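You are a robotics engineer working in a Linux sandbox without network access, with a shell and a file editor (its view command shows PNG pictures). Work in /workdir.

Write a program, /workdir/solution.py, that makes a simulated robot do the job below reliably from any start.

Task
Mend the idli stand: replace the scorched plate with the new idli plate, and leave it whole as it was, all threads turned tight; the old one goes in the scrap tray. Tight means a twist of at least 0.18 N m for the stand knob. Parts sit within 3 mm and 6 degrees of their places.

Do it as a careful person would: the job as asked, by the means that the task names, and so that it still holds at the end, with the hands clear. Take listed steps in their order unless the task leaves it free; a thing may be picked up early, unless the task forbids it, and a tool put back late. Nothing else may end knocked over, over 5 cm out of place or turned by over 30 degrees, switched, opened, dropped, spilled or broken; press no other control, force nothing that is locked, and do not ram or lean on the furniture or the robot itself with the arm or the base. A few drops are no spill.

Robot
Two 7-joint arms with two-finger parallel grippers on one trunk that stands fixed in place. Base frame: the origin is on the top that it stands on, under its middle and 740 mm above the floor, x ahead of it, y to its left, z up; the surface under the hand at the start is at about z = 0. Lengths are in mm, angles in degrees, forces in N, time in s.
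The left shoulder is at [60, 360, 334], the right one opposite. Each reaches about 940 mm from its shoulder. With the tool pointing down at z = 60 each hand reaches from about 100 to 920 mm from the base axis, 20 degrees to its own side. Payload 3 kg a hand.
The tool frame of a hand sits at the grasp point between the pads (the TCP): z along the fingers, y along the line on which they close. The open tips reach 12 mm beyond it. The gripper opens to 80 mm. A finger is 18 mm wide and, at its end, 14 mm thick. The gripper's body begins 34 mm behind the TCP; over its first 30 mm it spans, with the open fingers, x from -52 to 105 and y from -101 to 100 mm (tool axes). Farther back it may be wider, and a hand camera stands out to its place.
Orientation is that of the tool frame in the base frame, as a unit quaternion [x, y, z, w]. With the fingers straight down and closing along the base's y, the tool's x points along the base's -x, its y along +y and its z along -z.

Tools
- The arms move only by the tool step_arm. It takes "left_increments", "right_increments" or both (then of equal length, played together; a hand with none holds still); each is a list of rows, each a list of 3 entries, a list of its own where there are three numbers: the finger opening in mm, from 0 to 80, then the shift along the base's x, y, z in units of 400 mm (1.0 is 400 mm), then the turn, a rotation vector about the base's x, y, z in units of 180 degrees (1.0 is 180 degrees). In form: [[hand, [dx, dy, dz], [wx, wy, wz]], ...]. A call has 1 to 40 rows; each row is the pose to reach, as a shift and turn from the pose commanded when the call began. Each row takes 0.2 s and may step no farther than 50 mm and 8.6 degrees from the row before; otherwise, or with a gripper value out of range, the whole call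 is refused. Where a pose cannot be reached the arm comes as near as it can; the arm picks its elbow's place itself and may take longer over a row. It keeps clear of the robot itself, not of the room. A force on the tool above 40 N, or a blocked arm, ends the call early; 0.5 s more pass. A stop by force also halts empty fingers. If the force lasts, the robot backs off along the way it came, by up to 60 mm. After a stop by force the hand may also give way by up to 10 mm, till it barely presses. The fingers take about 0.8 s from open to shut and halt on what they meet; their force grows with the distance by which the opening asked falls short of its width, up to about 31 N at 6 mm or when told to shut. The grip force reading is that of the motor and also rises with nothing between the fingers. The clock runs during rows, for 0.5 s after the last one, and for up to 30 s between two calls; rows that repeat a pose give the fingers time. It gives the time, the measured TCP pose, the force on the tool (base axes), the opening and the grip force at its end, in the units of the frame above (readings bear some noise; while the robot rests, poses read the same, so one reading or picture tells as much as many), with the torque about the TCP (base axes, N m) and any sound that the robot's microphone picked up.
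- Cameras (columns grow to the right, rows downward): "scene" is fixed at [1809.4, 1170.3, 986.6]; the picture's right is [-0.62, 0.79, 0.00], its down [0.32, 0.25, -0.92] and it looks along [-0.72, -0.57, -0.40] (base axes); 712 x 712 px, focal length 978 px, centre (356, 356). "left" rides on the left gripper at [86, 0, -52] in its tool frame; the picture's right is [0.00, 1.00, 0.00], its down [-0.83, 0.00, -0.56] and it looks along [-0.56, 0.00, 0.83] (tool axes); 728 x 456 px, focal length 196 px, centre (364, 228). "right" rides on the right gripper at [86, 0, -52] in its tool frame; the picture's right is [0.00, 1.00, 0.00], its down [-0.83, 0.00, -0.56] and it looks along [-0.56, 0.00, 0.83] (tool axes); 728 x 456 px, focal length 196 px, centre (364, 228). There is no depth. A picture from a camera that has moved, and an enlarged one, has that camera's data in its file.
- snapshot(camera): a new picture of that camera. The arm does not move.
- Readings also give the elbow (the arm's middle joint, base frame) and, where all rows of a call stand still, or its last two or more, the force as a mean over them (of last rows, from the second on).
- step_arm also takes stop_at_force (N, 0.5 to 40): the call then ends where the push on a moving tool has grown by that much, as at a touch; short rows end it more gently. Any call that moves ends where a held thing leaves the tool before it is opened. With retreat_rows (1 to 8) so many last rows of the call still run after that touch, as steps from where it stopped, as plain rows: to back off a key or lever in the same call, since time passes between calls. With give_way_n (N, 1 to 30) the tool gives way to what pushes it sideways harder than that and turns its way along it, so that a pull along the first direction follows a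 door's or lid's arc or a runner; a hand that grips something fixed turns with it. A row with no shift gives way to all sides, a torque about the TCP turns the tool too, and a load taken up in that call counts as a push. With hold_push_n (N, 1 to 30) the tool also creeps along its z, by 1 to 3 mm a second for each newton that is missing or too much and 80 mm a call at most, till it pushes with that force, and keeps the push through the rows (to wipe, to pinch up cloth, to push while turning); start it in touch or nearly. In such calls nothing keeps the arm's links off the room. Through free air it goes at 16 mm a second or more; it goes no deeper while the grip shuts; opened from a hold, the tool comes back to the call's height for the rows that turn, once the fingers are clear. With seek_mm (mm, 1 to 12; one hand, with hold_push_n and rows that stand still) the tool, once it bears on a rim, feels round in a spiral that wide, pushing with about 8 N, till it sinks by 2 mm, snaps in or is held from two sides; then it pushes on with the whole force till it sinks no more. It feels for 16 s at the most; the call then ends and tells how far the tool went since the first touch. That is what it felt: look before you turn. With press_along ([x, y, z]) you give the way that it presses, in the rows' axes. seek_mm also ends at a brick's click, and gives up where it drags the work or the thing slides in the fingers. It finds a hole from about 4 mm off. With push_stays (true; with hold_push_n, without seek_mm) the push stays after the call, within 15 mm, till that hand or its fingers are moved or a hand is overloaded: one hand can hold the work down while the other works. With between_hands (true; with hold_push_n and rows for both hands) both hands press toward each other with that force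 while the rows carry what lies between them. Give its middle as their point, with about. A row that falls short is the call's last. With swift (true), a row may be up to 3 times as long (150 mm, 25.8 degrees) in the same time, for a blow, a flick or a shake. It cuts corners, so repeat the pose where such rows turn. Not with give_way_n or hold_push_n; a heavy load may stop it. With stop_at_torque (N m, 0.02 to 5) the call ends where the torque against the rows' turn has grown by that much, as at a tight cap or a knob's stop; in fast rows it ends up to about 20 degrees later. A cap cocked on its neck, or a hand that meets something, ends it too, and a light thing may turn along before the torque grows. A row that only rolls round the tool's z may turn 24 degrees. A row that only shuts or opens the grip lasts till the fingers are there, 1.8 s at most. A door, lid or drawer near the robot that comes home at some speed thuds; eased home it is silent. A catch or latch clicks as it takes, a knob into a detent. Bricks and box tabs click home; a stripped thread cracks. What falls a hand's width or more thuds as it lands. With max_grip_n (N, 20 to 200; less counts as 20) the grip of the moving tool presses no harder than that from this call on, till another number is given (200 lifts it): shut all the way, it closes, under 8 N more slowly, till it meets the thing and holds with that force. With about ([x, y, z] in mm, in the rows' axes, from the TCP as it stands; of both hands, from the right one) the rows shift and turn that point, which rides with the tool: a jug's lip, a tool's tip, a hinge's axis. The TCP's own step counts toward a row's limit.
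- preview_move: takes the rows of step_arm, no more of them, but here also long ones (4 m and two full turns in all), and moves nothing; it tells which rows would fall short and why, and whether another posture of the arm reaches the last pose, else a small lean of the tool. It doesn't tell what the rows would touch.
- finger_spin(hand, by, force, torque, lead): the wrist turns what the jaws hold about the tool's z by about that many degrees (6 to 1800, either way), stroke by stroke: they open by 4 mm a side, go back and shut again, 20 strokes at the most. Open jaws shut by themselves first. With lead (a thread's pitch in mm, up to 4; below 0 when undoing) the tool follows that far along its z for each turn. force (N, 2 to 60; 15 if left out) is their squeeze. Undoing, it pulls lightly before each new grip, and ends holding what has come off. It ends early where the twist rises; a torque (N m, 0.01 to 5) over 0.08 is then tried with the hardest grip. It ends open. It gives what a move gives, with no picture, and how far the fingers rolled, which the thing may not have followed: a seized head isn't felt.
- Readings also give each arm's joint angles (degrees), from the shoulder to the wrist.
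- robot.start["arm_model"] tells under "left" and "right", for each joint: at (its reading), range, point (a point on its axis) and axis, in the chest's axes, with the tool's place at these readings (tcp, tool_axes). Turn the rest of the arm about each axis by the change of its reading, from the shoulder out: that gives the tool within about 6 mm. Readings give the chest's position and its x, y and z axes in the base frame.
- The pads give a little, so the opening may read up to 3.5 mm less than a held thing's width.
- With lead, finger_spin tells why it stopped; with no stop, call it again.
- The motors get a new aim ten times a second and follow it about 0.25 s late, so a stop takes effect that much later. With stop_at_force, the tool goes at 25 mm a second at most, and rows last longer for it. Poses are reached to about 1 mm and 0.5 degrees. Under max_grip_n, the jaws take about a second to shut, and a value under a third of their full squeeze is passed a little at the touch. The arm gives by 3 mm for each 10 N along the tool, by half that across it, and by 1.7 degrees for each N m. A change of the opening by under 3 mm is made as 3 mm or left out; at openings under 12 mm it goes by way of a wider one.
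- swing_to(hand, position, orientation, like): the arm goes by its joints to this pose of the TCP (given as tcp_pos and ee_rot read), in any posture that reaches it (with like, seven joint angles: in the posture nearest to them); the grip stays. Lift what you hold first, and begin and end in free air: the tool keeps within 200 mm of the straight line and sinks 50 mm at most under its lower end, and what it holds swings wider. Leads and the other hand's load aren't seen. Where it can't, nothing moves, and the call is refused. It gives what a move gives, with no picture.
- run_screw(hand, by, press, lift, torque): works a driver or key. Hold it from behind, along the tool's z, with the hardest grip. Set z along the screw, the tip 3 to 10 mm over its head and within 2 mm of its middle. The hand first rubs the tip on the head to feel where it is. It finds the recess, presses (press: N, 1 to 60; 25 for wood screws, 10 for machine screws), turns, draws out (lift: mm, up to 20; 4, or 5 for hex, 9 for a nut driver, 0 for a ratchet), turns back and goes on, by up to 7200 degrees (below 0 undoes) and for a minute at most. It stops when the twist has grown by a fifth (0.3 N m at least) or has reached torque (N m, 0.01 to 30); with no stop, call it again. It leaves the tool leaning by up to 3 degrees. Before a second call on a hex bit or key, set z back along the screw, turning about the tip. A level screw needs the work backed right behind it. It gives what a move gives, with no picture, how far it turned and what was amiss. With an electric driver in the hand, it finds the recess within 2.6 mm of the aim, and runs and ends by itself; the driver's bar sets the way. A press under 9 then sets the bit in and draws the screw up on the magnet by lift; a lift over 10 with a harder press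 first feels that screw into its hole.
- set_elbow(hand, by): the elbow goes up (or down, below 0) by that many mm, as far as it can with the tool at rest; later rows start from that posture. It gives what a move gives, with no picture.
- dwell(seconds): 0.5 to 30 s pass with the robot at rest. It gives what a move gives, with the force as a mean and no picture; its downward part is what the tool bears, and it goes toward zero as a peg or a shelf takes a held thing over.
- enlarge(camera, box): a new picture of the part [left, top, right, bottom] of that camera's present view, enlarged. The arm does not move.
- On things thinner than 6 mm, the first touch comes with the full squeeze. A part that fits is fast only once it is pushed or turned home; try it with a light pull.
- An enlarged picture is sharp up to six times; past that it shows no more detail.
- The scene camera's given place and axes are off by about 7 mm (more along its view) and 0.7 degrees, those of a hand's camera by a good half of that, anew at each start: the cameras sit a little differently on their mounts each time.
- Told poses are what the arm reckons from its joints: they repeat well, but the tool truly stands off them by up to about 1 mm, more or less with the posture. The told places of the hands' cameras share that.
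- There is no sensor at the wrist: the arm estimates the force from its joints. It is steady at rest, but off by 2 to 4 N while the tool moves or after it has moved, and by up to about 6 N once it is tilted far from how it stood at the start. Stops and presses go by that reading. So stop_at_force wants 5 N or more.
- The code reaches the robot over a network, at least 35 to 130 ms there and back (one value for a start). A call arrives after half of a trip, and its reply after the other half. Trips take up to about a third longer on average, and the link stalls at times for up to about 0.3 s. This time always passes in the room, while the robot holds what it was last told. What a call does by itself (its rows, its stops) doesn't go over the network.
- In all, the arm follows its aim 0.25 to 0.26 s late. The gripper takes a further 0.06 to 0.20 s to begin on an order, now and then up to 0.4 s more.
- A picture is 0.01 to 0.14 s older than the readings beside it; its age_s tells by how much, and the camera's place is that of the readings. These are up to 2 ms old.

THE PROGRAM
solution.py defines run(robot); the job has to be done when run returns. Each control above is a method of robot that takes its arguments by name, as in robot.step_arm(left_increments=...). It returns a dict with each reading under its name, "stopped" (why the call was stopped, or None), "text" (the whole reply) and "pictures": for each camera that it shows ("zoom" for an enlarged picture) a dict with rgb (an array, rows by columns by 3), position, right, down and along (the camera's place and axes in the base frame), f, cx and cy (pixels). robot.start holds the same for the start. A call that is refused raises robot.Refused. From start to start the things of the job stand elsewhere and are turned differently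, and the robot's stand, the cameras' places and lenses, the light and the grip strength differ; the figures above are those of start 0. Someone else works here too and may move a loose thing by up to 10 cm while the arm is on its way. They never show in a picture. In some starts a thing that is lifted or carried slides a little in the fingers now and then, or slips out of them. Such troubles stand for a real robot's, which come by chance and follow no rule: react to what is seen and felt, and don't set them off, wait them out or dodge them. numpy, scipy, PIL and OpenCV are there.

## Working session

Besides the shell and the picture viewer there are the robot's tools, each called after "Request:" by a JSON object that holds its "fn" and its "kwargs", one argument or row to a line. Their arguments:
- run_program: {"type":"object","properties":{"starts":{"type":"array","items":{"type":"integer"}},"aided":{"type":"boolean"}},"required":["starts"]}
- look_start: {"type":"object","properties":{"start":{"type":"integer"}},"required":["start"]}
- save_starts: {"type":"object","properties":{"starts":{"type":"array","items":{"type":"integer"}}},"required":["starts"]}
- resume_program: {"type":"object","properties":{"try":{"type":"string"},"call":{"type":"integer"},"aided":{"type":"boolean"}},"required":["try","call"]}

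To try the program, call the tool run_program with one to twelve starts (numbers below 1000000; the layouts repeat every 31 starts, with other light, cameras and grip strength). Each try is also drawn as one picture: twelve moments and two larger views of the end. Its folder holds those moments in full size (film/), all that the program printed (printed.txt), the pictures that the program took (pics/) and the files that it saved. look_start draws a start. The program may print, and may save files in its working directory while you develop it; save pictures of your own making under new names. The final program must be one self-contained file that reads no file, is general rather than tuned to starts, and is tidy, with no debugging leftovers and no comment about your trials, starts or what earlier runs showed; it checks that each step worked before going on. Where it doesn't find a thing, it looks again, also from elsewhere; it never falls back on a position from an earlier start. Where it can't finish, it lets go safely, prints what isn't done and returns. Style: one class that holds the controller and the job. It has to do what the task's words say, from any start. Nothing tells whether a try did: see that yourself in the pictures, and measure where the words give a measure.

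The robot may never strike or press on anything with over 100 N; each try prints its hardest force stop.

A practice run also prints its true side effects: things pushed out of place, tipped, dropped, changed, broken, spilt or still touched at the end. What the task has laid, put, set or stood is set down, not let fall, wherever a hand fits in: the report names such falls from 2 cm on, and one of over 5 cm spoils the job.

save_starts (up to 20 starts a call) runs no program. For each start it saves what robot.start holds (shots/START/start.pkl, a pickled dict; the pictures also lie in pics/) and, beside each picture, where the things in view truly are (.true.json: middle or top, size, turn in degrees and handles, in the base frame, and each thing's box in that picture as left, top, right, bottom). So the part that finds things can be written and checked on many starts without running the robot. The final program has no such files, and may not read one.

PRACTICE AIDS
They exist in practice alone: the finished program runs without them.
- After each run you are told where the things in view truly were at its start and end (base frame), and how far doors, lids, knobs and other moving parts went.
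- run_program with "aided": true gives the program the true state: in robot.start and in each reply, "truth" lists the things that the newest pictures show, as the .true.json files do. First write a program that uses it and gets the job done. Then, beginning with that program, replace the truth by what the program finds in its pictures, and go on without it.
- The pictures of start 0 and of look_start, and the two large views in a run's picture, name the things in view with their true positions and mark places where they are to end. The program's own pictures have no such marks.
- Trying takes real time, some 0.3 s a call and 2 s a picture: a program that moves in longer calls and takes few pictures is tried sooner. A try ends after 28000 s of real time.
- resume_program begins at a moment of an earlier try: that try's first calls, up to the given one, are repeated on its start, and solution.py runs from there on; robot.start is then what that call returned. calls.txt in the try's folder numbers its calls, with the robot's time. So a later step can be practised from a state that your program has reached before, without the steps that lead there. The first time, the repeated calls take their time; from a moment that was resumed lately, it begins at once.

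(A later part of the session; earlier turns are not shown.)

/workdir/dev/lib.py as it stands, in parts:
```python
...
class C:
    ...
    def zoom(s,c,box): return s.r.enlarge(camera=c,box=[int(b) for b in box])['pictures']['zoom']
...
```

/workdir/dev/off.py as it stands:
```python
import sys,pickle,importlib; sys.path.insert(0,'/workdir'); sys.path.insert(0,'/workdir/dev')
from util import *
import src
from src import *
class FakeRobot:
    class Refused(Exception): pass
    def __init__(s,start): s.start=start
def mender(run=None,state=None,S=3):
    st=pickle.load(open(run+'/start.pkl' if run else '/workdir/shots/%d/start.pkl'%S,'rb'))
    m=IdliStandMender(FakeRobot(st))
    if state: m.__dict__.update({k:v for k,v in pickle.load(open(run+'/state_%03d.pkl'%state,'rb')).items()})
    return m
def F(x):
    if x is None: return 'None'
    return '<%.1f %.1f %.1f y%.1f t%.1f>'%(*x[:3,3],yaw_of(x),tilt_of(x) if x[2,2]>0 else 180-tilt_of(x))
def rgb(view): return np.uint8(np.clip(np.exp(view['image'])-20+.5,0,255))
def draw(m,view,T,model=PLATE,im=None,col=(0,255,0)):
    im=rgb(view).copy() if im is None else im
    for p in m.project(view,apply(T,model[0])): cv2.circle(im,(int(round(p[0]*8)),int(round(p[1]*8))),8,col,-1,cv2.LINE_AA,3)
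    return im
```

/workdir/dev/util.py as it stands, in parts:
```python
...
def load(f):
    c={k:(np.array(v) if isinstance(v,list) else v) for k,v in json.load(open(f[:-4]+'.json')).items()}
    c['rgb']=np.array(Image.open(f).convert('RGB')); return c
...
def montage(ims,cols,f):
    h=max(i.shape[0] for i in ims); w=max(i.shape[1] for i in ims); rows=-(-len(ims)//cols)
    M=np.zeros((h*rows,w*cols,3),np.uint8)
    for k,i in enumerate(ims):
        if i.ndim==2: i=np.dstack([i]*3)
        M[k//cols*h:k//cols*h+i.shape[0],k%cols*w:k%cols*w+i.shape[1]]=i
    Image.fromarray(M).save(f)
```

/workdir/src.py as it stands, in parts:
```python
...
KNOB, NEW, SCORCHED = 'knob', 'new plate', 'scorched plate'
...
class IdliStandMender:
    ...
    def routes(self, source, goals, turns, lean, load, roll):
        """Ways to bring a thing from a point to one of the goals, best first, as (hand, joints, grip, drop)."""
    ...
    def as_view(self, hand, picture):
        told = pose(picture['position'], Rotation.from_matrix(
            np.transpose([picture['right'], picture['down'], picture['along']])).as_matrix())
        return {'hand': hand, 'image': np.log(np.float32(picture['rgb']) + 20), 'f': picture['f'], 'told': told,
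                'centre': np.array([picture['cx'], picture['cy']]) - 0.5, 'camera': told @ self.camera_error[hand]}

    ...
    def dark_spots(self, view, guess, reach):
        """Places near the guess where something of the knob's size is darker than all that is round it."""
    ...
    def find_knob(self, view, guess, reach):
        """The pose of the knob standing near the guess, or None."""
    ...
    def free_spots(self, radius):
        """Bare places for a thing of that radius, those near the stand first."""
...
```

```bash
cd /workdir; for s in 3; do echo == $s; cut -c1-230 runs/016_start$s/log.txt; done
```

```text
== 3
   0    0.0 > survey
   8   14.2 . > search_stand (view,view)
  11   22.3 . . see_stand r -> 4 <368.8 230.9 111.7 y53.6 t0.2> False q0.84
  28   51.0 . calibrate r right -> None [-2.16 -2.11  3.49] [-0.25  0.28 -0.2 ] <369.1 231.7 108.0 y53.8 t0.3>
  47   83.8 . calibrate l left -> None [ 1.65  1.12 -7.62] [ 0.29 -0.05 -0.22] <368.4 231.7 107.9 y54.1 t0.3>
  47   83.8 . > search_plate (view,view)
  51   90.4 . search_tray l -> <272.6 -10.9 4.0 y-0.0 t0.0>
  52   90.4 TRUTH stand foot [369, 232, 82] y-36 t0 | idli plate [245, 368, 21] y-78 t0 | idli plate [369, 232, 69] y24 t0 | idli plate [368, 232, 99] y-36 t0 | idli plate [369, 232, 129] y24 t0 | stand knob [369, 232, 163] y-36 t
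  52   90.4 > take_knob_off
  55  103.3 . PREVIEW right hand would fall short: row 2, 3, 4, 5, 6, 7, 8, 9, 10, 11, 12, 13, 14, 15, 16, 17, 18, 19, 20, 21 (row 2: the arm would meet the other arm; short by 143.0 mm and 0.0 degrees; another posture of the arm 
  57  105.7 . PREVIEW right hand would fall short: row 2, 3, 4, 5, 6, 7, 8, 9, 10, 11, 12, 13, 14, 15, 16, 17, 18, 19, 20, 21 (row 2: the arm would meet the other arm; short by 144.0 mm and 0.0 degrees; another posture of the arm 
  60  112.3 . set_out r -> (<368.4 231.7 171.0 y150.0 t0.0>,<185.0 185.0 21.0 y150.0 t0.0>) [ 57  10  21 124  -5  47 -69]
  63  115.7 . see_stand r -> 4 <368.9 231.7 108.0 y53.9 t0.3> False q0.74
  73  126.5 . STOP finger_spin right [368.3, 230.7, 173.0] F [-1.8, 0.3, 1.1] M [0.2, 0.17, 0.05] w 44.7 None {'fingers rolled': -850.0, 'strokes': 6}
  74  192.3 . STOP finger_spin right [368.2, 230.9, 175.8] F [0.5, -0.2, 1.6] M [0.04, 0.11, -0.23] w 44.4 None {'fingers rolled': -900.0, 'strokes': 6}
  75  266.9 . STOP finger_spin right [367.5, 231.7, 182.0] F [-1.4, -0.6, 1.0] M [0.19, -0.05, -0.22] w 28.6 it has come off its thread and is still held {'fingers rolled': -540.0, 'strokes': 4}
  80  323.4 . STOP step_arm right [184.5, 184.6, 20.6] F [-0.7, -2.3, 1.8] M [0.18, -0.03, 0.06] w 28.6 stopped in row 7 (right hand): the force on the tool changed by as much as was asked; the commanded pose now l {}
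  84  330.7 . see_lying r knob 25 -> <184.7 183.5 0.0 y-0.0 t0.0> q0.81
  85  330.7 TRUTH stand foot [367, 232, 82] y-26 t0 | idli plate [245, 368, 21] y-78 t0 | idli plate [367, 232, 69] y35 t0 | idli plate [367, 232, 99] y-25 t0 | idli plate [367, 233, 129] y35 t0 | stand knob [184, 185, 13] y-30 t0
  85  330.7 > unstack
  88  342.0 . PREVIEW right hand would fall short: row 15, 16, 17 (row 15: the arm would meet the other arm; short by 8.0 mm and 0.0 degrees; no clear posture reaches the last pose from here; it does with the tool turned by [-1.0,
  92  349.6 . set_out l -> (<368.9 231.7 150.0 y45.0 t42.0>,<360.0 535.0 40.2 y45.0 t42.0>) [-14   1 -21 134   8  86   7]
  96  353.9 . see_stand l -> 4 <367.1 232.1 108.2 y64.8 t0.1> False q0.91
 106  365.5 . close_on l plate 4 21.50 -> None <368.4 233.4 147.4 y44.8 t42.4> 21.1 37.2
 109  370.8 . see_held l -> <-25.2 0.0 30.2 y-15.0 t42.3> q0.64 <367.0 231.6 181.2 y64.8 t0.1>
 112  376.2 . see_held l -> <-25.4 0.2 30.2 y-15.1 t42.4> q0.65 <360.2 535.3 180.2 y64.9 t0.2>
 114  379.0 . STOP step_arm left [361.9, 536.4, 39.4] F [0.4, 3.1, 2.1] M [0.1, -0.17, 0.12] w 21.1 stopped in row 7 (left hand): the force on the tool changed by as much as was asked; the commanded pose now li {}
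 118  386.1 . see_lying l plate 4 25 -> <360.5 534.9 0.2 y65.6 t0.2> q0.97
 119  386.1 TRUTH stand foot [367, 232, 82] y-26 t0 | idli plate [245, 368, 21] y-78 t0 | idli plate [367, 232, 69] y35 t0 | idli plate [367, 232, 99] y-25 t0 | idli plate [361, 535, 21] y35 t0 | stand knob [184, 185, 13] y-30 t0 
 119  386.1 > unstack
 123  400.4 . set_out l -> (<367.1 232.1 120.0 y-105.0 t42.0>,<465.0 -165.0 40.2 y-105.0 t42.0>) [ 59  49   4  63 -31 101 -40]
 127  406.3 . see_stand l -> 3 <367.0 232.2 78.2 y4.7 t0.2> False q0.92
 137  418.3 . close_on l plate 3 21.50 -> None <366.6 230.9 118.6 y-104.9 t41.8> 21.1 36.6
 140  424.9 . see_held l -> <-26.9 -0.2 29.7 y-127.1 t41.9> q0.62 <366.5 230.8 180.5 y14.6 t0.3>
 143  432.9 . see_held l -> <-30.2 -0.4 33.7 y-127.7 t41.9> q0.63 <464.3 -165.1 174.6 y15.1 t0.3>
 145  435.8 . STOP step_arm left [465.7, -165.4, 45.9] F [0.0, -1.4, -0.1] M [-0.09, -0.3, 0.19] w 20.1 stopped in row 6 (left hand): the force on the tool changed by as much as was asked; the commanded pose now li {}
 149  442.8 . see_lying l plate 3 25 -> <465.4 -165.8 0.0 y14.2 t0.2> q0.97
 150  442.8 TRUTH stand foot [367, 232, 82] y-26 t0 | idli plate [245, 368, 21] y-78 t0 | idli plate [367, 232, 69] y35 t0 | idli plate [465, -165, 21] y-16 t0 | idli plate [361, 535, 21] y35 t0 | stand knob [184, 185, 13] y-30 t0
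 150  442.8 > unstack
 154  456.1 . set_out l -> (<367.0 232.3 90.0 y60.0 t42.0>,<150.0 570.0 40.2 y60.0 t42.0>) [-24 -23 -41 155 -13  87   9]
 158  462.0 . see_stand l -> 2 <366.8 231.4 48.1 y64.7 t0.1> False q0.94
 165  471.6 . close_on l plate 2 21.50 -> None <367.6 233.5 88.6 y60.3 t42.1> 21.6 37.1
 168  479.7 . see_held l -> <-25.6 0.4 31.0 y-3.1 t41.9> q0.62 <366.4 232.5 179.5 y64.7 t0.4>
 171  487.4 . see_held l -> <-25.7 0.1 31.0 y-3.1 t42.1> q0.61 <150.5 569.9 179.4 y64.3 t0.2>
 173  490.0 . STOP step_arm left [151.1, 571.9, 40.3] F [0.1, 3.0, 0.1] M [0.25, -0.09, -0.08] w 21.6 stopped in row 7 (left hand): the force on the tool changed by as much as was asked; the commanded pose now li {}
 177  497.1 . see_lying l plate 2 25 -> <149.6 569.8 0.1 y64.2 t0.2> q0.97
 178  497.1 TRUTH stand foot [367, 232, 82] y-26 t0 | idli plate [245, 368, 21] y-78 t0 | idli plate [150, 571, 21] y34 t0 | idli plate [465, -165, 21] y-16 t0 | idli plate [361, 535, 21] y35 t0 | stand knob [184, 185, 13] y-30 t0
 178  497.1 > unstack
 182  508.2 . set_out l -> (<366.8 231.5 60.0 y-105.0 t42.0>,<290.0 710.0 40.2 y-75.0 t42.0>) [-31 -16 -19 158 -80  39 -59]
 186  514.3 . see_stand l -> 1 <366.5 232.0 18.1 y4.7 t0.1> True q0.91
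 187  514.3 TRUTH stand foot [367, 232, 82] y-26 t0 | idli plate [245, 368, 21] y-78 t0 | idli plate [150, 571, 21] y34 t0 | idli plate [465, -165, 21] y-16 t0 | idli plate [361, 535, 21] y35 t0 | stand knob [184, 185, 13] y-30 t0
 187  514.3 > unstack
 191  521.0 . set_out l -> (<366.5 232.0 60.0 y-60.0 t42.0>,<272.6 -10.9 44.2 y-60.0 t42.0>) [ 47  14  14 117  -2  91   2]
 195  525.1 . see_stand l -> 1 <366.5 231.8 18.2 y4.7 t0.2> True q0.90
 205  537.9 . close_on l scorched plate 21.50 -> None <367.2 230.8 66.5 y-59.9 t42.2> 20.7 36.9
 208  547.1 . see_held l -> <-30.8 -0.6 37.5 y-71.7 t42.3> q0.75 <365.3 232.5 171.7 y16.2 t0.2>
 211  552.3 . see_held l -> <-30.8 -0.6 37.3 y-71.5 t42.4> q0.70 <270.6 -14.0 171.4 y16.2 t0.1>
 213  554.8 . STOP step_arm left [271.7, -14.9, 52.5] F [0.3, -0.9, -0.7] M [0.07, -0.02, -0.06] w 20.1 stopped in row 7 (left hand): the force on the tool changed by as much as was asked; the commanded pose now li {}
 217  561.7 . see_lying l scorched plate 25 -> <270.3 -13.5 4.2 y16.2 t0.1> q0.95
 218  561.7 TRUTH stand foot [366, 232, 82] y-26 t0 | idli plate [245, 368, 21] y-78 t0 | idli plate [150, 571, 21] y34 t0 | idli plate [465, -165, 21] y-16 t0 | idli plate [361, 535, 21] y35 t0 | stand knob [184, 185, 13] y-30 t0
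 218  561.7 > restack
 222  568.1 . set_out l -> (<244.9 366.5 42.2 y-0.0 t42.0>,<366.5 231.8 65.0 y52.6 t42.0>) [  4 -14   2 153  37  70  35]
 224  569.2 . see_stand l -> None <366.5 231.8 18.2 y4.7 t0.2> True q0.04
 225  569.2 . see_stand l -> 0 <366.5 232.3 0.0 y-0.0 t0.0> False q0.58
 227  574.8 . see_lying l new plate 110 -> <244.9 367.1 0.3 y72.2 t0.2> q0.89
 230  577.8 . see_lying l new plate 20 -> <244.5 367.6 0.1 y72.1 t0.1> q0.89
 238  587.5 . close_on l new plate 21.50 -> None <246.6 367.2 42.0 y-0.0 t41.7> 21.2 36.9
 242  592.7 . see_held l -> <-26.4 -0.3 32.3 y-66.5 t41.7> q0.70 <244.9 367.2 178.6 y72.0 t0.1>
 245  597.3 . see_held l -> <-26.8 0.4 32.0 y-66.4 t41.7> q0.70 <366.1 232.6 178.1 y124.6 t0.4>
 253  607.0 . thread l <367.6 233.1 59.7 y52.8 t41.7> 134 -> None <367.9 233.6 183.3 y52.7 t41.8> 21.2 36.6
 258  618.2 . see_stand l -> 1 <366.1 232.0 18.4 y4.5 t0.2> False q0.91
 259  618.2 TRUTH stand foot [367, 232, 82] y-26 t0 | idli plate [366, 233, 39] y-26 t0 | idli plate [150, 571, 21] y34 t0 | idli plate [465, -165, 21] y-16 t0 | idli plate [361, 535, 21] y35 t0 | stand knob [184, 185, 13] y-30 t0
 259  618.2 > restack
 263  624.2 . set_out l -> (<149.6 570.0 42.1 y60.0 t42.0>,<366.1 232.0 95.0 y60.6 t42.0>) [-34 -20  39 155  50  76  32]
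 265  625.5 . see_stand l -> 1 <366.0 231.9 18.2 y4.5 t0.2> False q0.94
 267  630.1 . see_lying l plate 2 110 -> <150.1 570.2 0.1 y64.1 t0.3> q0.82
 270  633.1 . see_lying l plate 2 20 -> <149.7 570.4 -0.1 y64.2 t0.1> q0.91
 278  642.7 . close_on l plate 2 21.50 -> None <150.6 571.1 39.4 y60.4 t41.8> 21.6 37.6
 282  647.9 . see_held l -> <-25.0 0.4 30.1 y-2.9 t41.7> q0.62 <149.6 570.3 180.1 y64.1 t0.1>
 285  655.4 . see_held l -> <-25.1 0.3 29.8 y-2.8 t41.7> q0.63 <365.5 232.8 181.2 y64.9 t0.4>
 293  665.1 . thread l <366.8 232.8 87.0 y61.0 t41.7> 104 -> None <366.7 232.3 181.1 y60.8 t41.5> 21.6 36.4
 294  665.1 . STOP step_arm left [366.8, 232.4, 87.5] F [0.6, 3.7, 0.7] M [0.18, -0.04, 0.08] w 21.6 stopped in row 19 (left hand): the force on the tool changed by as much as was asked; the commanded pose now l {}
 298  675.2 . see_stand l -> 2 <366.4 230.8 48.4 y64.5 t0.1> False q0.93
 299  675.2 TRUTH stand foot [366, 232, 82] y-26 t0 | idli plate [366, 232, 39] y-26 t0 | idli plate [366, 231, 69] y34 t0 | idli plate [465, -165, 21] y-16 t0 | idli plate [361, 535, 21] y35 t0 | stand knob [184, 185, 13] y-30 t0
 299  675.2 > restack
 303  682.8 . set_out l -> (<465.3 -165.7 42.0 y-90.0 t42.0>,<366.4 230.8 125.0 y-99.5 t42.0>) [ 50 -14  -9 153 -40  71 -35]
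 305  683.9 . see_stand l -> 2 <366.3 230.8 48.0 y64.6 t0.2> False q0.93
 307  688.7 . see_lying l plate 3 110 -> <465.5 -165.8 0.4 y14.2 t0.3> q0.92
 310  691.8 . see_lying l plate 3 20 -> <465.3 -165.4 0.1 y14.3 t0.2> q0.92
 318  701.4 . close_on l plate 3 21.50 -> None <466.1 -167.2 40.2 y-90.0 t42.2> 21.4 37.1
 322  706.6 . see_held l -> <-25.7 -0.6 30.7 y-108.9 t42.3> q0.65 <465.7 -165.7 180.2 y14.2 t0.2>
 325  714.6 . see_held l -> <-25.4 -0.2 30.6 y-109.1 t42.4> q0.63 <366.7 231.0 180.4 y5.0 t0.1>
 328  719.6 . thread l <366.3 229.1 117.7 y-99.6 t42.4> 74 -> None <366.2 228.6 181.7 y-99.8 t42.4> 21.4 37.2
 329  719.6 . STOP step_arm left [366.5, 229.0, 118.0] F [0.6, -2.7, 1.3] M [0.1, -0.14, 0.18] w 21.4 stopped in row 13 (left hand): the force on the tool changed by as much as was asked; the commanded pose now l {}
 333  727.8 . see_stand l -> 3 <366.4 230.3 78.2 y4.6 t0.3> False q0.94
 334  727.8 TRUTH stand foot [366, 231, 82] y-26 t0 | idli plate [366, 232, 39] y-26 t0 | idli plate [366, 231, 69] y34 t0 | idli plate [367, 231, 99] y-26 t0 | idli plate [361, 535, 21] y35 t0 | stand knob [184, 185, 13] y-30 t0 
 334  727.8 > restack
 338  734.0 . set_out l -> (<360.5 535.0 42.2 y-45.0 t42.0>,<366.4 230.4 155.0 y-45.9 t42.0>) [ 12  -2  17 138 -11  84 -12]
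 340  735.1 . see_stand l -> 3 <366.3 230.3 78.2 y4.6 t0.1> False q0.92
 342  738.3 . see_lying l plate 4 110 -> <360.7 535.0 0.1 y65.6 t0.1> q0.92
 345  741.4 . see_lying l plate 4 20 -> <360.5 535.5 0.1 y65.6 t0.1> q0.93
 353  750.9 . close_on l plate 4 21.50 -> None <361.8 534.6 40.3 y-45.2 t42.2> 21.1 38.0
 357  756.1 . see_held l -> <-26.7 -0.3 29.6 y-127.3 t42.3> q0.64 <361.2 534.3 180.5 y74.2 t0.4>
 360  761.5 . see_held l -> <-29.5 -0.6 32.5 y-127.8 t42.3> q0.63 <366.1 230.4 175.9 y65.1 t0.2>
 367  770.4 . thread l <366.8 230.6 151.9 y-55.1 t42.3> 44 -> None <366.8 230.7 186.2 y-55.4 t42.2> 20.1 36.9
 368  770.4 . STOP step_arm left [366.4, 230.9, 152.1] F [-0.5, 0.3, 1.1] M [0.04, -0.06, 0.11] w 20.1 stopped in row 8 (left hand): the force on the tool changed by as much as was asked; the commanded pose now li {}
 372  777.0 . see_stand l -> 4 <366.2 230.3 108.2 y64.5 t0.2> False q0.89
 373  777.0 TRUTH stand foot [366, 231, 82] y-26 t0 | idli plate [366, 232, 39] y-26 t0 | idli plate [366, 231, 69] y34 t0 | idli plate [367, 231, 99] y-26 t0 | idli plate [367, 231, 129] y34 t0 | stand knob [184, 185, 13] y-30 t0
 373  777.0 > put_knob_on
 377  786.7 . PREVIEW right hand would fall short: row 21 (row 21: the arm would meet the other arm; short by 20.0 mm and 3.0 degrees; another posture of the arm reaches the last pose)
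 379  788.3 . PREVIEW right hand would fall short: row 20, 21 (row 20: the arm would meet the other arm; short by 18.0 mm and 6.0 degrees; another posture of the arm reaches the last pose)
 381  790.1 . PREVIEW right hand would fall short: row 21 (row 21: the arm would meet the other arm; short by 18.0 mm and 3.0 degrees; another posture of the arm reaches the last pose)
 383  791.7 . PREVIEW right hand would fall short: row 20, 21 (row 20: the arm would meet the other arm; short by 19.0 mm and 6.0 degrees; another posture of the arm reaches the last pose)
 386  796.7 . set_out r -> (<184.7 183.5 21.0 y150.0 t0.0>,<366.2 230.4 171.0 y150.0 t0.0>) [ 66  27  -4  98   2  55 -89]
 388  797.8 . see_stand r -> 4 <366.8 229.6 108.0 y64.1 t0.2> False q0.83
 391  801.4 . ! put_knob_on RuntimeError('the knob is not where it was')
 391  801.4 Traceback (most recent call last):
  File "solution.py", line 1109, in run
    try: HOOK(d) if HOOK else d.mend()
                              ~~~~~~^^
  File "solution.py", line 1022, in mend
    step()
    ~~~~^^
  File "solution.py", line 1076, in g
    try: r=f(s,*a,**k)
           ~^^^^^^^^^^
  File "solution.py", line 984, in put_knob_on
    grip[:2, 3] = self.see_lying(KNOB, 110)[:2, 3]
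                  ~~~~~~~~~~~~~~^^^^^^^^^^^
  File "solution.py", line 1076, in g
    try: r=f(s,*a,**k)
           ~^^^^^^^^^^
  File "solution.py", line 760, in see_lying
    raise RuntimeError('the %s is not where it was' % name)
RuntimeError: the knob is not where it was
```

View /workdir/runs/016_start3/film.png

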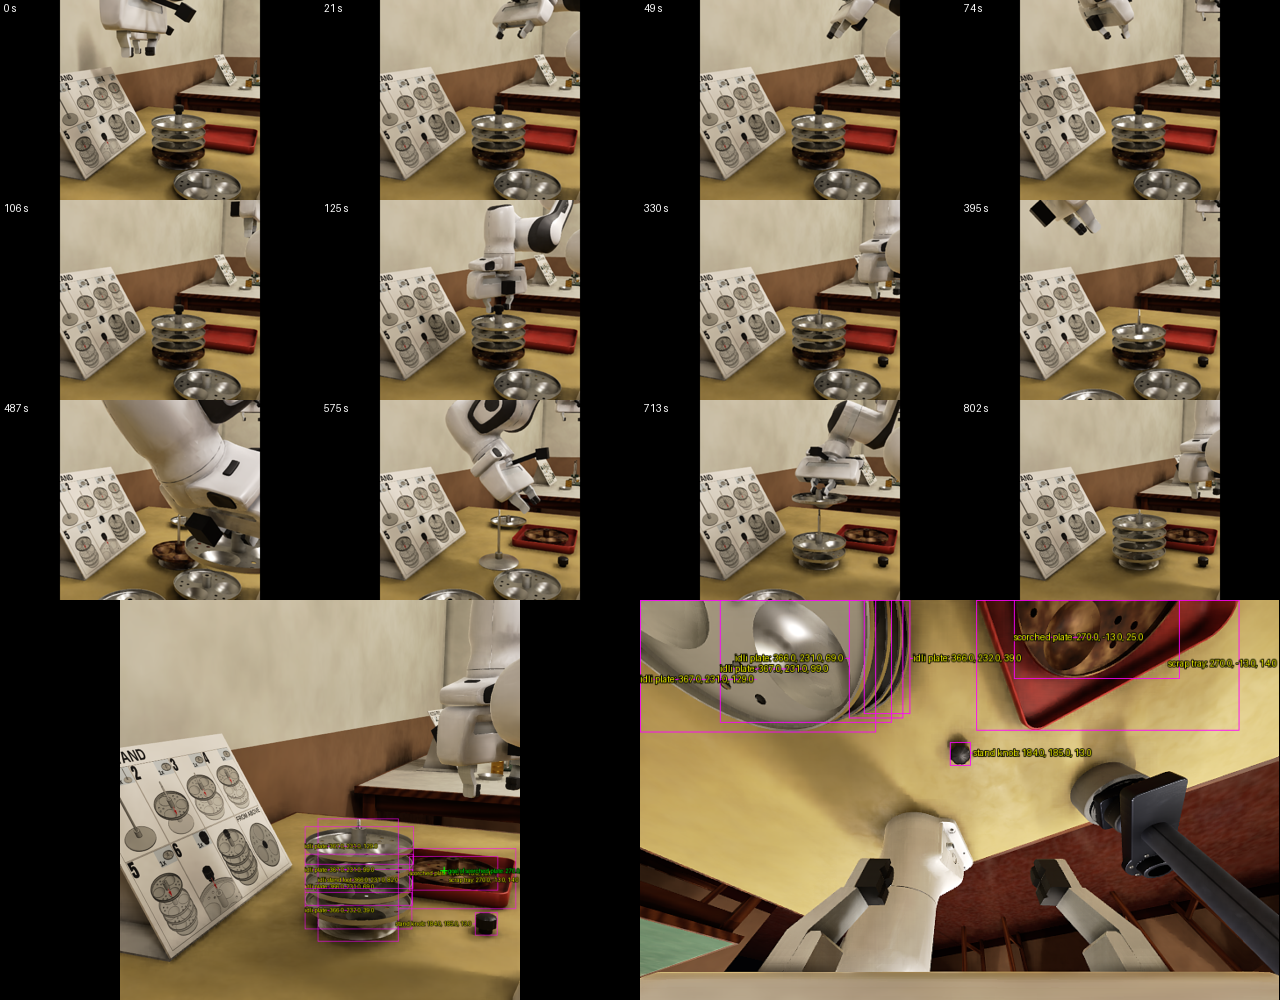

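```bash
cd /workdir && for s in 0 10; do echo == $s; cut -c1-200 runs/016_start$s/log.txt | grep -v '^ *File\|^   *[~^a-z]' | grep -v 'see_lying' | awk 'NR<24 || NR>44'; done
```

```text
== 0
   0    0.0 > survey
   8   12.4 . > search_stand (view,view)
  11   16.3 . . see_stand r -> 4 <370.8 -163.7 120.5 y4.4 t0.5> False q0.84
  28   37.8 . calibrate r right -> None [ 1.00e-02 -9.10e-01  1.26e+01] [ 0.02 -0.25  0.02] <370.7 -165.3 108.3 y4.4 t0.1>
  34   48.5 . REFUSED swing_to it found no way there; nothing moved
  40   55.0 . REFUSED swing_to it found no way there; nothing moved
  49   70.5 . calibrate l left -> None [ 0.1  -1.04  1.36] [-0.52  0.04 -0.22] <370.5 -165.9 108.0 y4.4 t0.2>
  49   70.5 . > search_plate (view,view)
  53   78.8 . search_tray l -> <191.5 124.1 4.0 y-0.0 t0.0>
  54   78.8 TRUTH stand foot [372, -166, 82] y34 t0 | idli plate [221, -155, 21] y91 t0 | idli plate [372, -165, 69] y94 t0 | idli plate [371, -165, 99] y34 t0 | idli plate [371, -165, 129] y94 t0 | s
  54   78.8 > take_knob_off
  57   88.2 . set_out l -> (<370.5 -165.9 171.0 y-45.0 t0.0>,<430.0 10.0 21.0 y-75.0 t0.0>) [ 44   2  -1 134   0  44 -32]
  60   91.5 . see_stand l -> 4 <370.6 -165.3 108.2 y4.4 t0.0> False q0.78
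  70  101.9 . STOP finger_spin left [371.3, -163.5, 172.1] F [-0.3, 0.4, -1.4] M [-0.09, -0.04, -0.05] w 45.1 None {'fingers rolled': -830.0, 'strokes': 6}
  71  167.0 . STOP finger_spin left [373.0, -163.7, 173.7] F [-1.3, 0.4, 0.9] M [-0.18, -0.09, -0.01] w 44.5 None {'fingers rolled': -700.0, 'strokes': 5}
  72  230.4 . STOP finger_spin left [372.8, -163.7, 180.4] F [-0.8, 0.8, 1.2] M [-0.15, -0.09, 0.0] w 28.5 it has come off its thread and is still held {'fingers rolled': -720.0, 'strokes': 5}
  77  300.2 . STOP step_arm left [430.6, 10.2, 19.4] F [-1.2, 0.9, 3.9] M [-0.18, -0.14, -0.06] w 28.5 stopped in row 7 (left hand): the force on the tool changed by as much as was asked; the commande
  82  307.2 TRUTH stand foot [373, -163, 82] y52 t0 | idli plate [221, -155, 21] y91 t0 | idli plate [373, -163, 69] y112 t0 | idli plate [372, -163, 99] y52 t0 | idli plate [372, -163, 129] y113 t0 |
  82  307.2 > unstack
  87  322.1 . set_out r -> (<370.6 -165.3 150.0 y-45.0 t42.0>,<325.0 -375.0 40.2 y-45.0 t42.0>) [ -1 -16 -16 154  16  80  22]
  91  325.6 . see_stand r -> 4 <371.8 -163.1 107.9 y22.7 t0.3> False q0.85
  98  333.7 . close_on r plate 4 21.50 -> None <373.2 -164.3 147.8 y-45.0 t42.0> 21.7 31.3
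 101  338.8 . see_held r -> <-25.4 -0.0 30.6 y-61.1 t42.1> q0.71 <372.0 -162.8 179.8 y22.7 t0.2>
 171  463.4 . ! unstack RuntimeError('no arm has a clear way')
 171  463.4 
RuntimeError: no arm has a clear way

== 10
   0    0.0 > survey
   8   12.7 . > search_stand (view,view)
  11   17.5 . . see_stand r -> 4 <268.2 28.6 107.9 y101.2 t2.0> False q0.50
  28   38.2 . calibrate r right -> None [-2.07 -4.35 -0.67] [-0.33 -0.32 -0.45] <270.5 24.6 107.8 y101.9 t0.4>
  47   68.4 . calibrate l left -> None [0.05 1.93 1.34] [ 0.18 -0.28 -0.04] <271.1 25.0 108.1 y101.9 t0.2>
  47   68.4 . > search_plate (view,view)
  51   75.2 . search_tray l -> <259.5 -210.0 4.0 y-0.0 t0.0>
  52   75.2 TRUTH stand foot [270, 24, 82] y-108 t0 | idli plate [414, 283, 21] y-101 t0 | idli plate [270, 24, 69] y-48 t0 | idli plate [271, 25, 99] y-108 t0 | idli plate [271, 24, 129] y-48 t0 | st
  52   75.2 > take_knob_off
  55   84.0 . set_out l -> (<271.1 25.0 171.0 y-30.0 t0.0>,<465.0 -95.0 21.0 y0.0 t0.0>) [ 50  18  -2 112   1  50  48]
  58   87.6 . see_stand l -> 4 <271.3 25.0 108.2 y101.8 t0.1> False q0.79
  68   97.0 . STOP finger_spin left [270.7, 25.8, 174.6] F [0.3, -1.6, 0.3] M [0.09, -0.03, -0.11] w 44.3 None {'fingers rolled': -970.0, 'strokes': 6}
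  69  170.1 . STOP finger_spin left [270.5, 25.8, 176.3] F [-0.3, -2.0, -0.8] M [0.2, -0.09, -0.08] w 44.3 None {'fingers rolled': -910.0, 'strokes': 6}
  70  243.3 . STOP finger_spin left [270.3, 26.2, 181.9] F [-0.9, -1.8, -1.1] M [0.12, -0.14, -0.14] w 28.1 it has come off its thread and is still held {'fingers rolled': -390.0, 'strokes': 3}
  75  282.4 . STOP step_arm left [465.3, -95.1, 21.4] F [0.2, -0.7, 1.6] M [0.18, -0.03, -0.14] w 28.1 stopped in row 6 (left hand): the force on the tool changed by as much as was asked; the commande
  80  289.4 TRUTH stand foot [271, 27, 82] y-102 t0 | idli plate [414, 283, 21] y-101 t0 | idli plate [271, 26, 69] y-42 t0 | idli plate [272, 27, 99] y-102 t0 | idli plate [272, 27, 129] y-41 t0 | st
  80  289.4 > unstack
  84  305.0 . set_out l -> (<271.3 25.0 150.0 y-60.0 t42.0>,<360.0 500.0 40.2 y-60.0 t42.0>) [ -4 -17  -3 157 -43  67 -39]
  88  310.9 . see_stand l -> 4 <271.7 27.2 108.0 y108.6 t0.3> False q0.86
  98  321.5 . close_on l plate 4 21.50 -> None <272.6 25.7 147.9 y-59.7 t41.6> 21.6 26.7
 101  326.6 . see_held l -> <-25.3 0.4 30.9 y-171.0 t41.6> q0.66 <272.7 27.9 180.1 y108.6 t0.2>
 104  334.4 . see_held l -> <-25.4 0.3 31.3 y-171.1 t41.5> q0.73 <359.5 499.7 180.4 y108.1 t0.3>
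 106  337.1 . STOP step_arm left [360.3, 498.3, 40.0] F [0.4, -3.4, 2.4] M [0.2, -0.15, -0.34] w 21.6 stopped in row 7 (left hand): the force on the tool changed by as much as was asked; the commanded
 181  470.6 > unstack
 181  470.6 . ! unstack RuntimeError('no arm has a clear way')
 181  470.6                           ~~~~~~^^
RuntimeError: no arm has a clear way
```

```bash
cd /workdir && ls runs/016_start3/pics | tail -4; ls runs/016_start3/; tail -8 runs/016_start3/calls.txt | cut -c1-200; python - <<'E'
import sys,glob; sys.path.insert(0,'dev')
from off import *
run='runs/016_start3'
m=mender(run,373)
f=sorted(glob.glob(run+'/pics/*zoom.png'))[-1]
v=m.as_view('right',load(f))
g=m.lying[KNOB]
sp=m.dark_spots(v,g,110); print([(round(s,2),F(T)) for s,T in sp])
print(F(m.find_knob(v,g,110)))
f2=[f for f in sorted(glob.glob(run+'/pics/*zoom.png'))][11]
print(f2)
montage([rgb(v),load(f2)['rgb']],2,'/tmp/m.png')
E
```

```text
425_zoom.json
425_zoom.png
428_zoom.json
428_zoom.png
calls.txt
film
film.png
log.txt
pics
printed.txt
solution.py
start.pkl
state_000.pkl
state_052.pkl
state_085.pkl
state_119.pkl
state_150.pkl
state_178.pkl
state_187.pkl
state_218.pkl
state_259.pkl
state_299.pkl
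state_334.pkl
state_373.pkl
384 794.7 s swing_to
385 794.8 s preview_move
386 796.7 s step_arm
387 797.8 s dwell
388 797.9 s enlarge
389 800.3 s step_arm
390 801.4 s dwell
391 801.5 s enlarge
[(np.float32(0.6), '<46.7 41.5 0.0 y-0.0 t0.0>'), (np.float32(0.69), '<170.7 63.5 0.0 y-0.0 t0.0>'), (np.float32(1.04), '<192.7 185.5 0.0 y-0.0 t0.0>')]
None
runs/016_start3/pics/105_zoom.png
```

View /tmp/m.png

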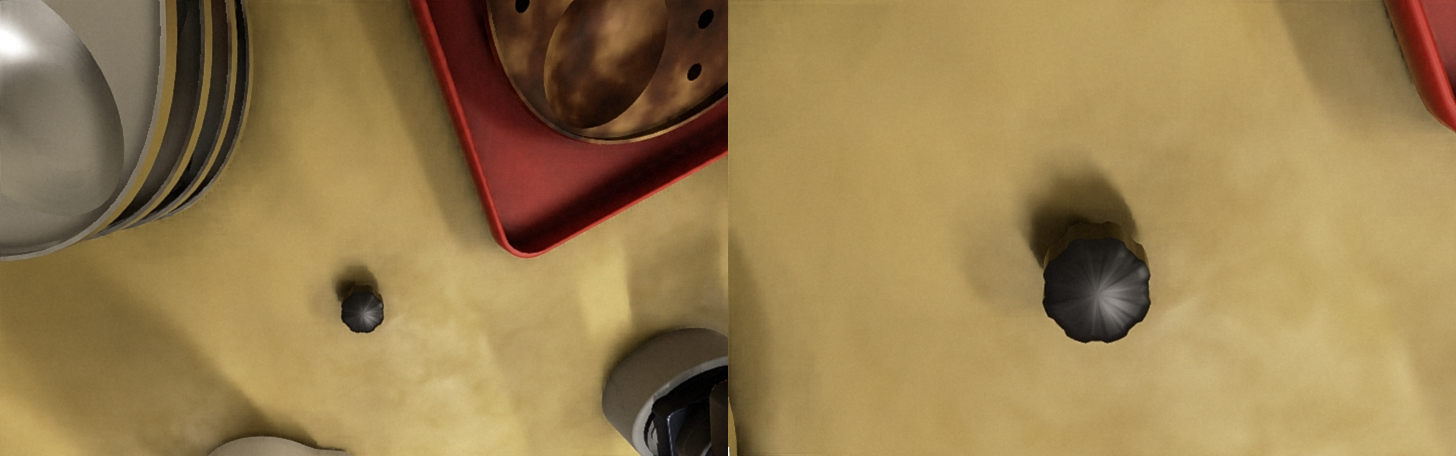

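```bash
cd /workdir && ls runs/016_start0/*.pkl runs/016_start10/*.pkl | tr '\n' ' '; tail -22 runs/016_start0/log.txt | cut -c1-220 | head -12; python - <<'E'
import sys,glob,time; sys.path.insert(0,'dev')
from off import *
ims=[]
for run,n in (('runs/016_start0',171),('runs/016_start10',181)):
    m=mender(run,n)
    print(m.stack,{k:F(v) for k,v in m.lying.items()})
    sp=m.free_spots(80); print(sp.tolist())
    im=np.dstack([m.free*120]*3).astype(np.uint8); im[m.tall_distance==0]=(255,255,0)
    im=cv2.resize(im,None,fx=2,fy=2,interpolation=0)
    P=lambda p:(int((p[0]+900)/2.5),int((p[1]+900)/2.5))
    for p in sp: cv2.circle(im,P(p),2,(0,255,0),-1)
    for k,T in m.lying.items(): cv2.circle(im,P(T[:2,3]),6 if k==KNOB else 32,(0,0,255),1)
    cv2.circle(im,P(m.stand[:2,3]),32,(255,0,0),1)
    ims.append(im)
    t=time.time()
    r=m.routes((*m.stand[:2,3],60),np.array([(*s,40) for s in sp],float),np.arange(-120,121,30),42,80,0); print(len(r),time.time()-t)
    r=m.routes((*m.stand[:2,3],60),np.array([(*m.tray[:2,3],44)],float),np.arange(-120,121,30),42,80,0); print(len(r),time.time()-t)
montage(ims,2,'/tmp/m.png')
E
```

```text
runs/016_start0/start.pkl runs/016_start0/state_000.pkl runs/016_start0/state_054.pkl runs/016_start0/state_082.pkl runs/016_start0/state_111.pkl runs/016_start0/state_139.pkl runs/016_start0/state_171.pkl runs/016_start10/start.pkl runs/016_start10/state_000.pkl runs/016_start10/state_052.pkl runs/016_start10/state_080.pkl runs/016_start10/state_111.pkl runs/016_start10/state_140.pkl runs/016_start10/state_171.pkl runs/016_start10/state_181.pkl  171  463.4 > unstack
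 171  463.4 . ! unstack RuntimeError('no arm has a clear way')
 171  463.4 
  File "solution.py", line 1022, in mend
    step()
    ~~~~^^
  File "solution.py", line 1076, in g
    try: r=f(s,*a,**k)
           ~^^^^^^^^^^
  File "solution.py", line 880, in unstack
    grip, drop, floor = self.choose_place(name, (*self.stand[:2, 3], self.seat(level) + HUB_TOP))
                        ~~~~~~~~~~~~~~~~~^^^^^^^^^^^^^^^^^^^^^^^^^^^^^^^^^^^^^^^^^^^^^^^^^^^^^^^^
['plate 1'] {'new plate': '<219.9 -156.2 0.2 y1.0 t0.1>', 'knob': '<430.1 9.8 0.0 y-0.0 t0.0>', 'plate 4': '<325.1 -375.4 0.2 y22.9 t0.2>', 'plate 3': '<394.7 255.6 0.3 y142.3 t0.2>', 'plate 2': '<255.0 429.7 -0.1 y22.7 t0.2>'}
[[430, 500], [430, 535], [395, 570], [430, 570], [360, 605], [395, 605], [325, 605], [430, 605], [185, 605], [150, 605], [360, 640], [395, 640], [325, 640], [150, 640], [220, 675]]
0 1.5283615589141846
312 1.799572229385376
['scorched plate'] {'new plate': '<413.9 283.9 0.3 y48.9 t0.1>', 'knob': '<464.3 -94.7 0.0 y-0.0 t0.0>', 'plate 4': '<359.4 499.7 0.1 y108.1 t0.2>', 'plate 3': '<184.4 605.2 0.0 y46.3 t0.1>', 'plate 2': '<219.3 255.2 0.2 y109.3 t0.2>'}
[[500, -305], [465, -340], [605, 290], [500, -340], [465, -375], [605, 325], [535, -340], [640, 290], [500, -375], [430, -410], [605, 360], [290, -445], [570, 395], [360, -445], [500, -410], [675, 325], [535, -410], [605, 430], [430, -480], [325, -515], [605, 465], [570, -445], [640, -410], [570, -480], [535, -515], [675, -445], [675, 535], [535, 640]]
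1091 4.446416854858398
0 4.6617491245269775
```

View /tmp/m.png

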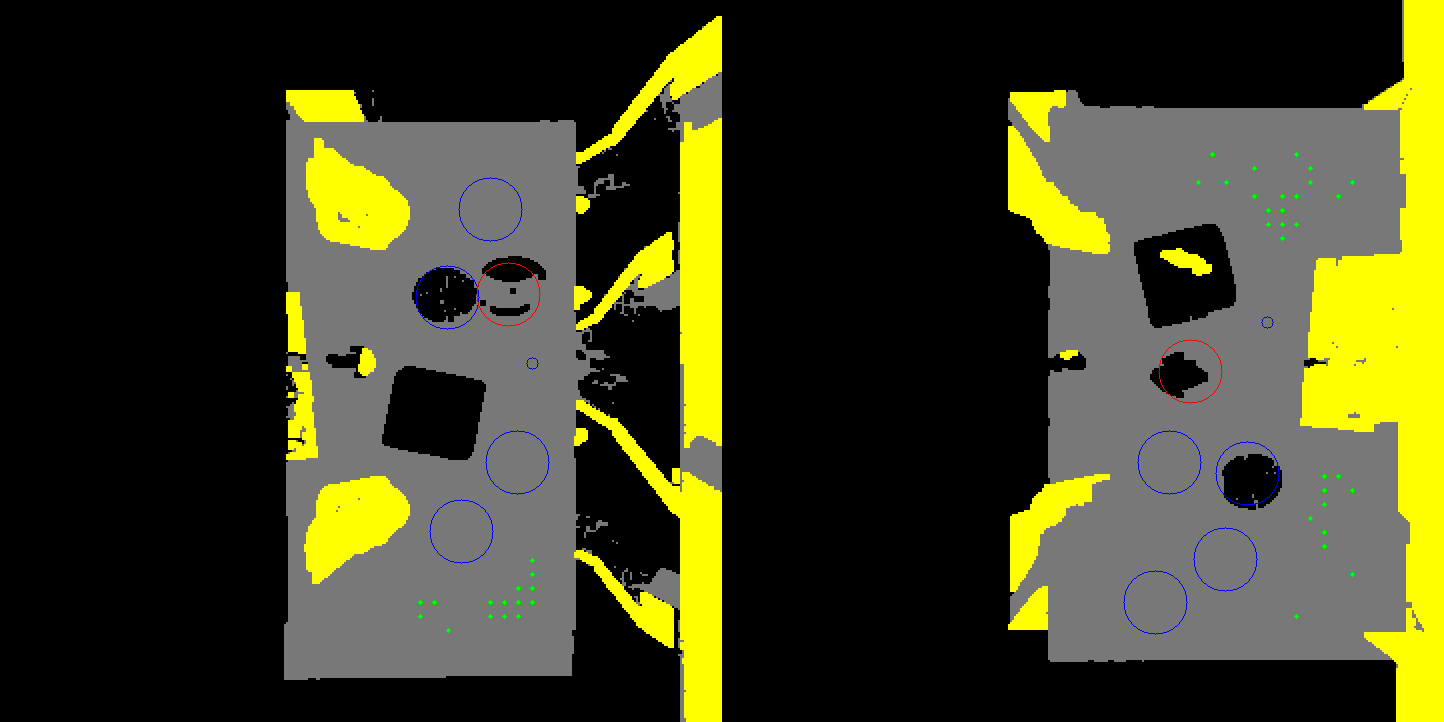

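```bash
cd /workdir && for s in 0 10; do grep 'see_held\|close_on\|see_stand' runs/016_start$s/log.txt | cut -c1-130 | tail -n +3; done; grep -n "sound\|heard" -i runs/016_start3/log.txt | head
```

```text
  91  325.6 . see_stand r -> 4 <371.8 -163.1 107.9 y22.7 t0.3> False q0.85
  98  333.7 . close_on r plate 4 21.50 -> None <373.2 -164.3 147.8 y-45.0 t42.0> 21.7 31.3
 101  338.8 . see_held r -> <-25.4 -0.0 30.6 y-61.1 t42.1> q0.71 <372.0 -162.8 179.8 y22.7 t0.2>
 104  343.4 . see_held r -> <-24.9 0.1 30.8 y-61.2 t42.0> q0.75 <324.8 -375.1 181.1 y22.6 t0.2>
 121  371.6 . see_stand r -> 3 <371.9 -163.1 78.1 y82.6 t0.1> False q0.88
 126  378.5 . close_on r plate 3 21.50 -> None <370.9 -161.5 118.0 y120.2 t42.2> 21.7 31.3
 129  385.1 . see_held r -> <-25.1 0.0 31.0 y29.6 t42.3> q0.75 <372.3 -163.3 180.0 y82.5 t0.1>
 132  392.9 . see_held r -> <-25.1 0.1 30.9 y29.6 t42.2> q0.70 <394.4 254.4 180.4 y142.3 t0.3>
 147  422.7 . see_stand r -> 2 <372.1 -163.8 48.0 y22.5 t0.3> False q0.82
 157  434.4 . close_on r plate 2 21.50 -> None <373.4 -165.2 87.8 y-45.1 t42.1> 21.6 30.7
 160  442.3 . see_held r -> <-24.6 0.0 31.2 y-60.9 t42.3> q0.74 <371.1 -164.0 180.3 y22.5 t0.2>
 164  454.1 . see_held r -> <-24.7 0.0 31.3 y-60.9 t42.3> q0.73 <255.1 430.1 180.0 y22.6 t0.2>
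  88  310.9 . see_stand l -> 4 <271.7 27.2 108.0 y108.6 t0.3> False q0.86
  98  321.5 . close_on l plate 4 21.50 -> None <272.6 25.7 147.9 y-59.7 t41.6> 21.6 26.7
 101  326.6 . see_held l -> <-25.3 0.4 30.9 y-171.0 t41.6> q0.66 <272.7 27.9 180.1 y108.6 t0.2>
 104  334.4 . see_held l -> <-25.4 0.3 31.3 y-171.1 t41.5> q0.73 <359.5 499.7 180.4 y108.1 t0.3>
 119  363.9 . see_stand l -> 3 <271.6 27.6 78.0 y48.5 t0.2> False q0.89
 126  373.0 . close_on l plate 3 21.50 -> None <273.0 28.7 118.3 y29.9 t42.1> 20.2 27.2
 129  379.4 . see_held l -> <-25.5 0.6 31.4 y-12.4 t42.0> q0.67 <270.9 28.0 179.3 y46.5 t0.1>
 133  390.6 . see_held l -> <-25.6 0.7 31.2 y-12.5 t42.1> q0.64 <185.0 605.0 179.5 y47.0 t0.1>
 148  415.7 . see_stand l -> 2 <271.0 27.7 48.1 y108.4 t0.2> False q0.91
 158  427.4 . close_on l plate 2 21.50 -> None <273.2 26.9 87.9 y-30.3 t42.1> 21.2 26.8
 161  435.4 . see_held l -> <-25.1 0.8 31.2 y-146.8 t41.8> q0.67 <271.8 28.8 179.9 y108.6 t0.2>
 164  440.5 . see_held l -> <-25.0 0.5 31.1 y-146.8 t41.8> q0.66 <220.1 254.8 180.6 y109.2 t0.2>
 180  470.6 . see_stand r -> 1 <270.9 27.6 17.0 y48.5 t0.1> True q0.84
```

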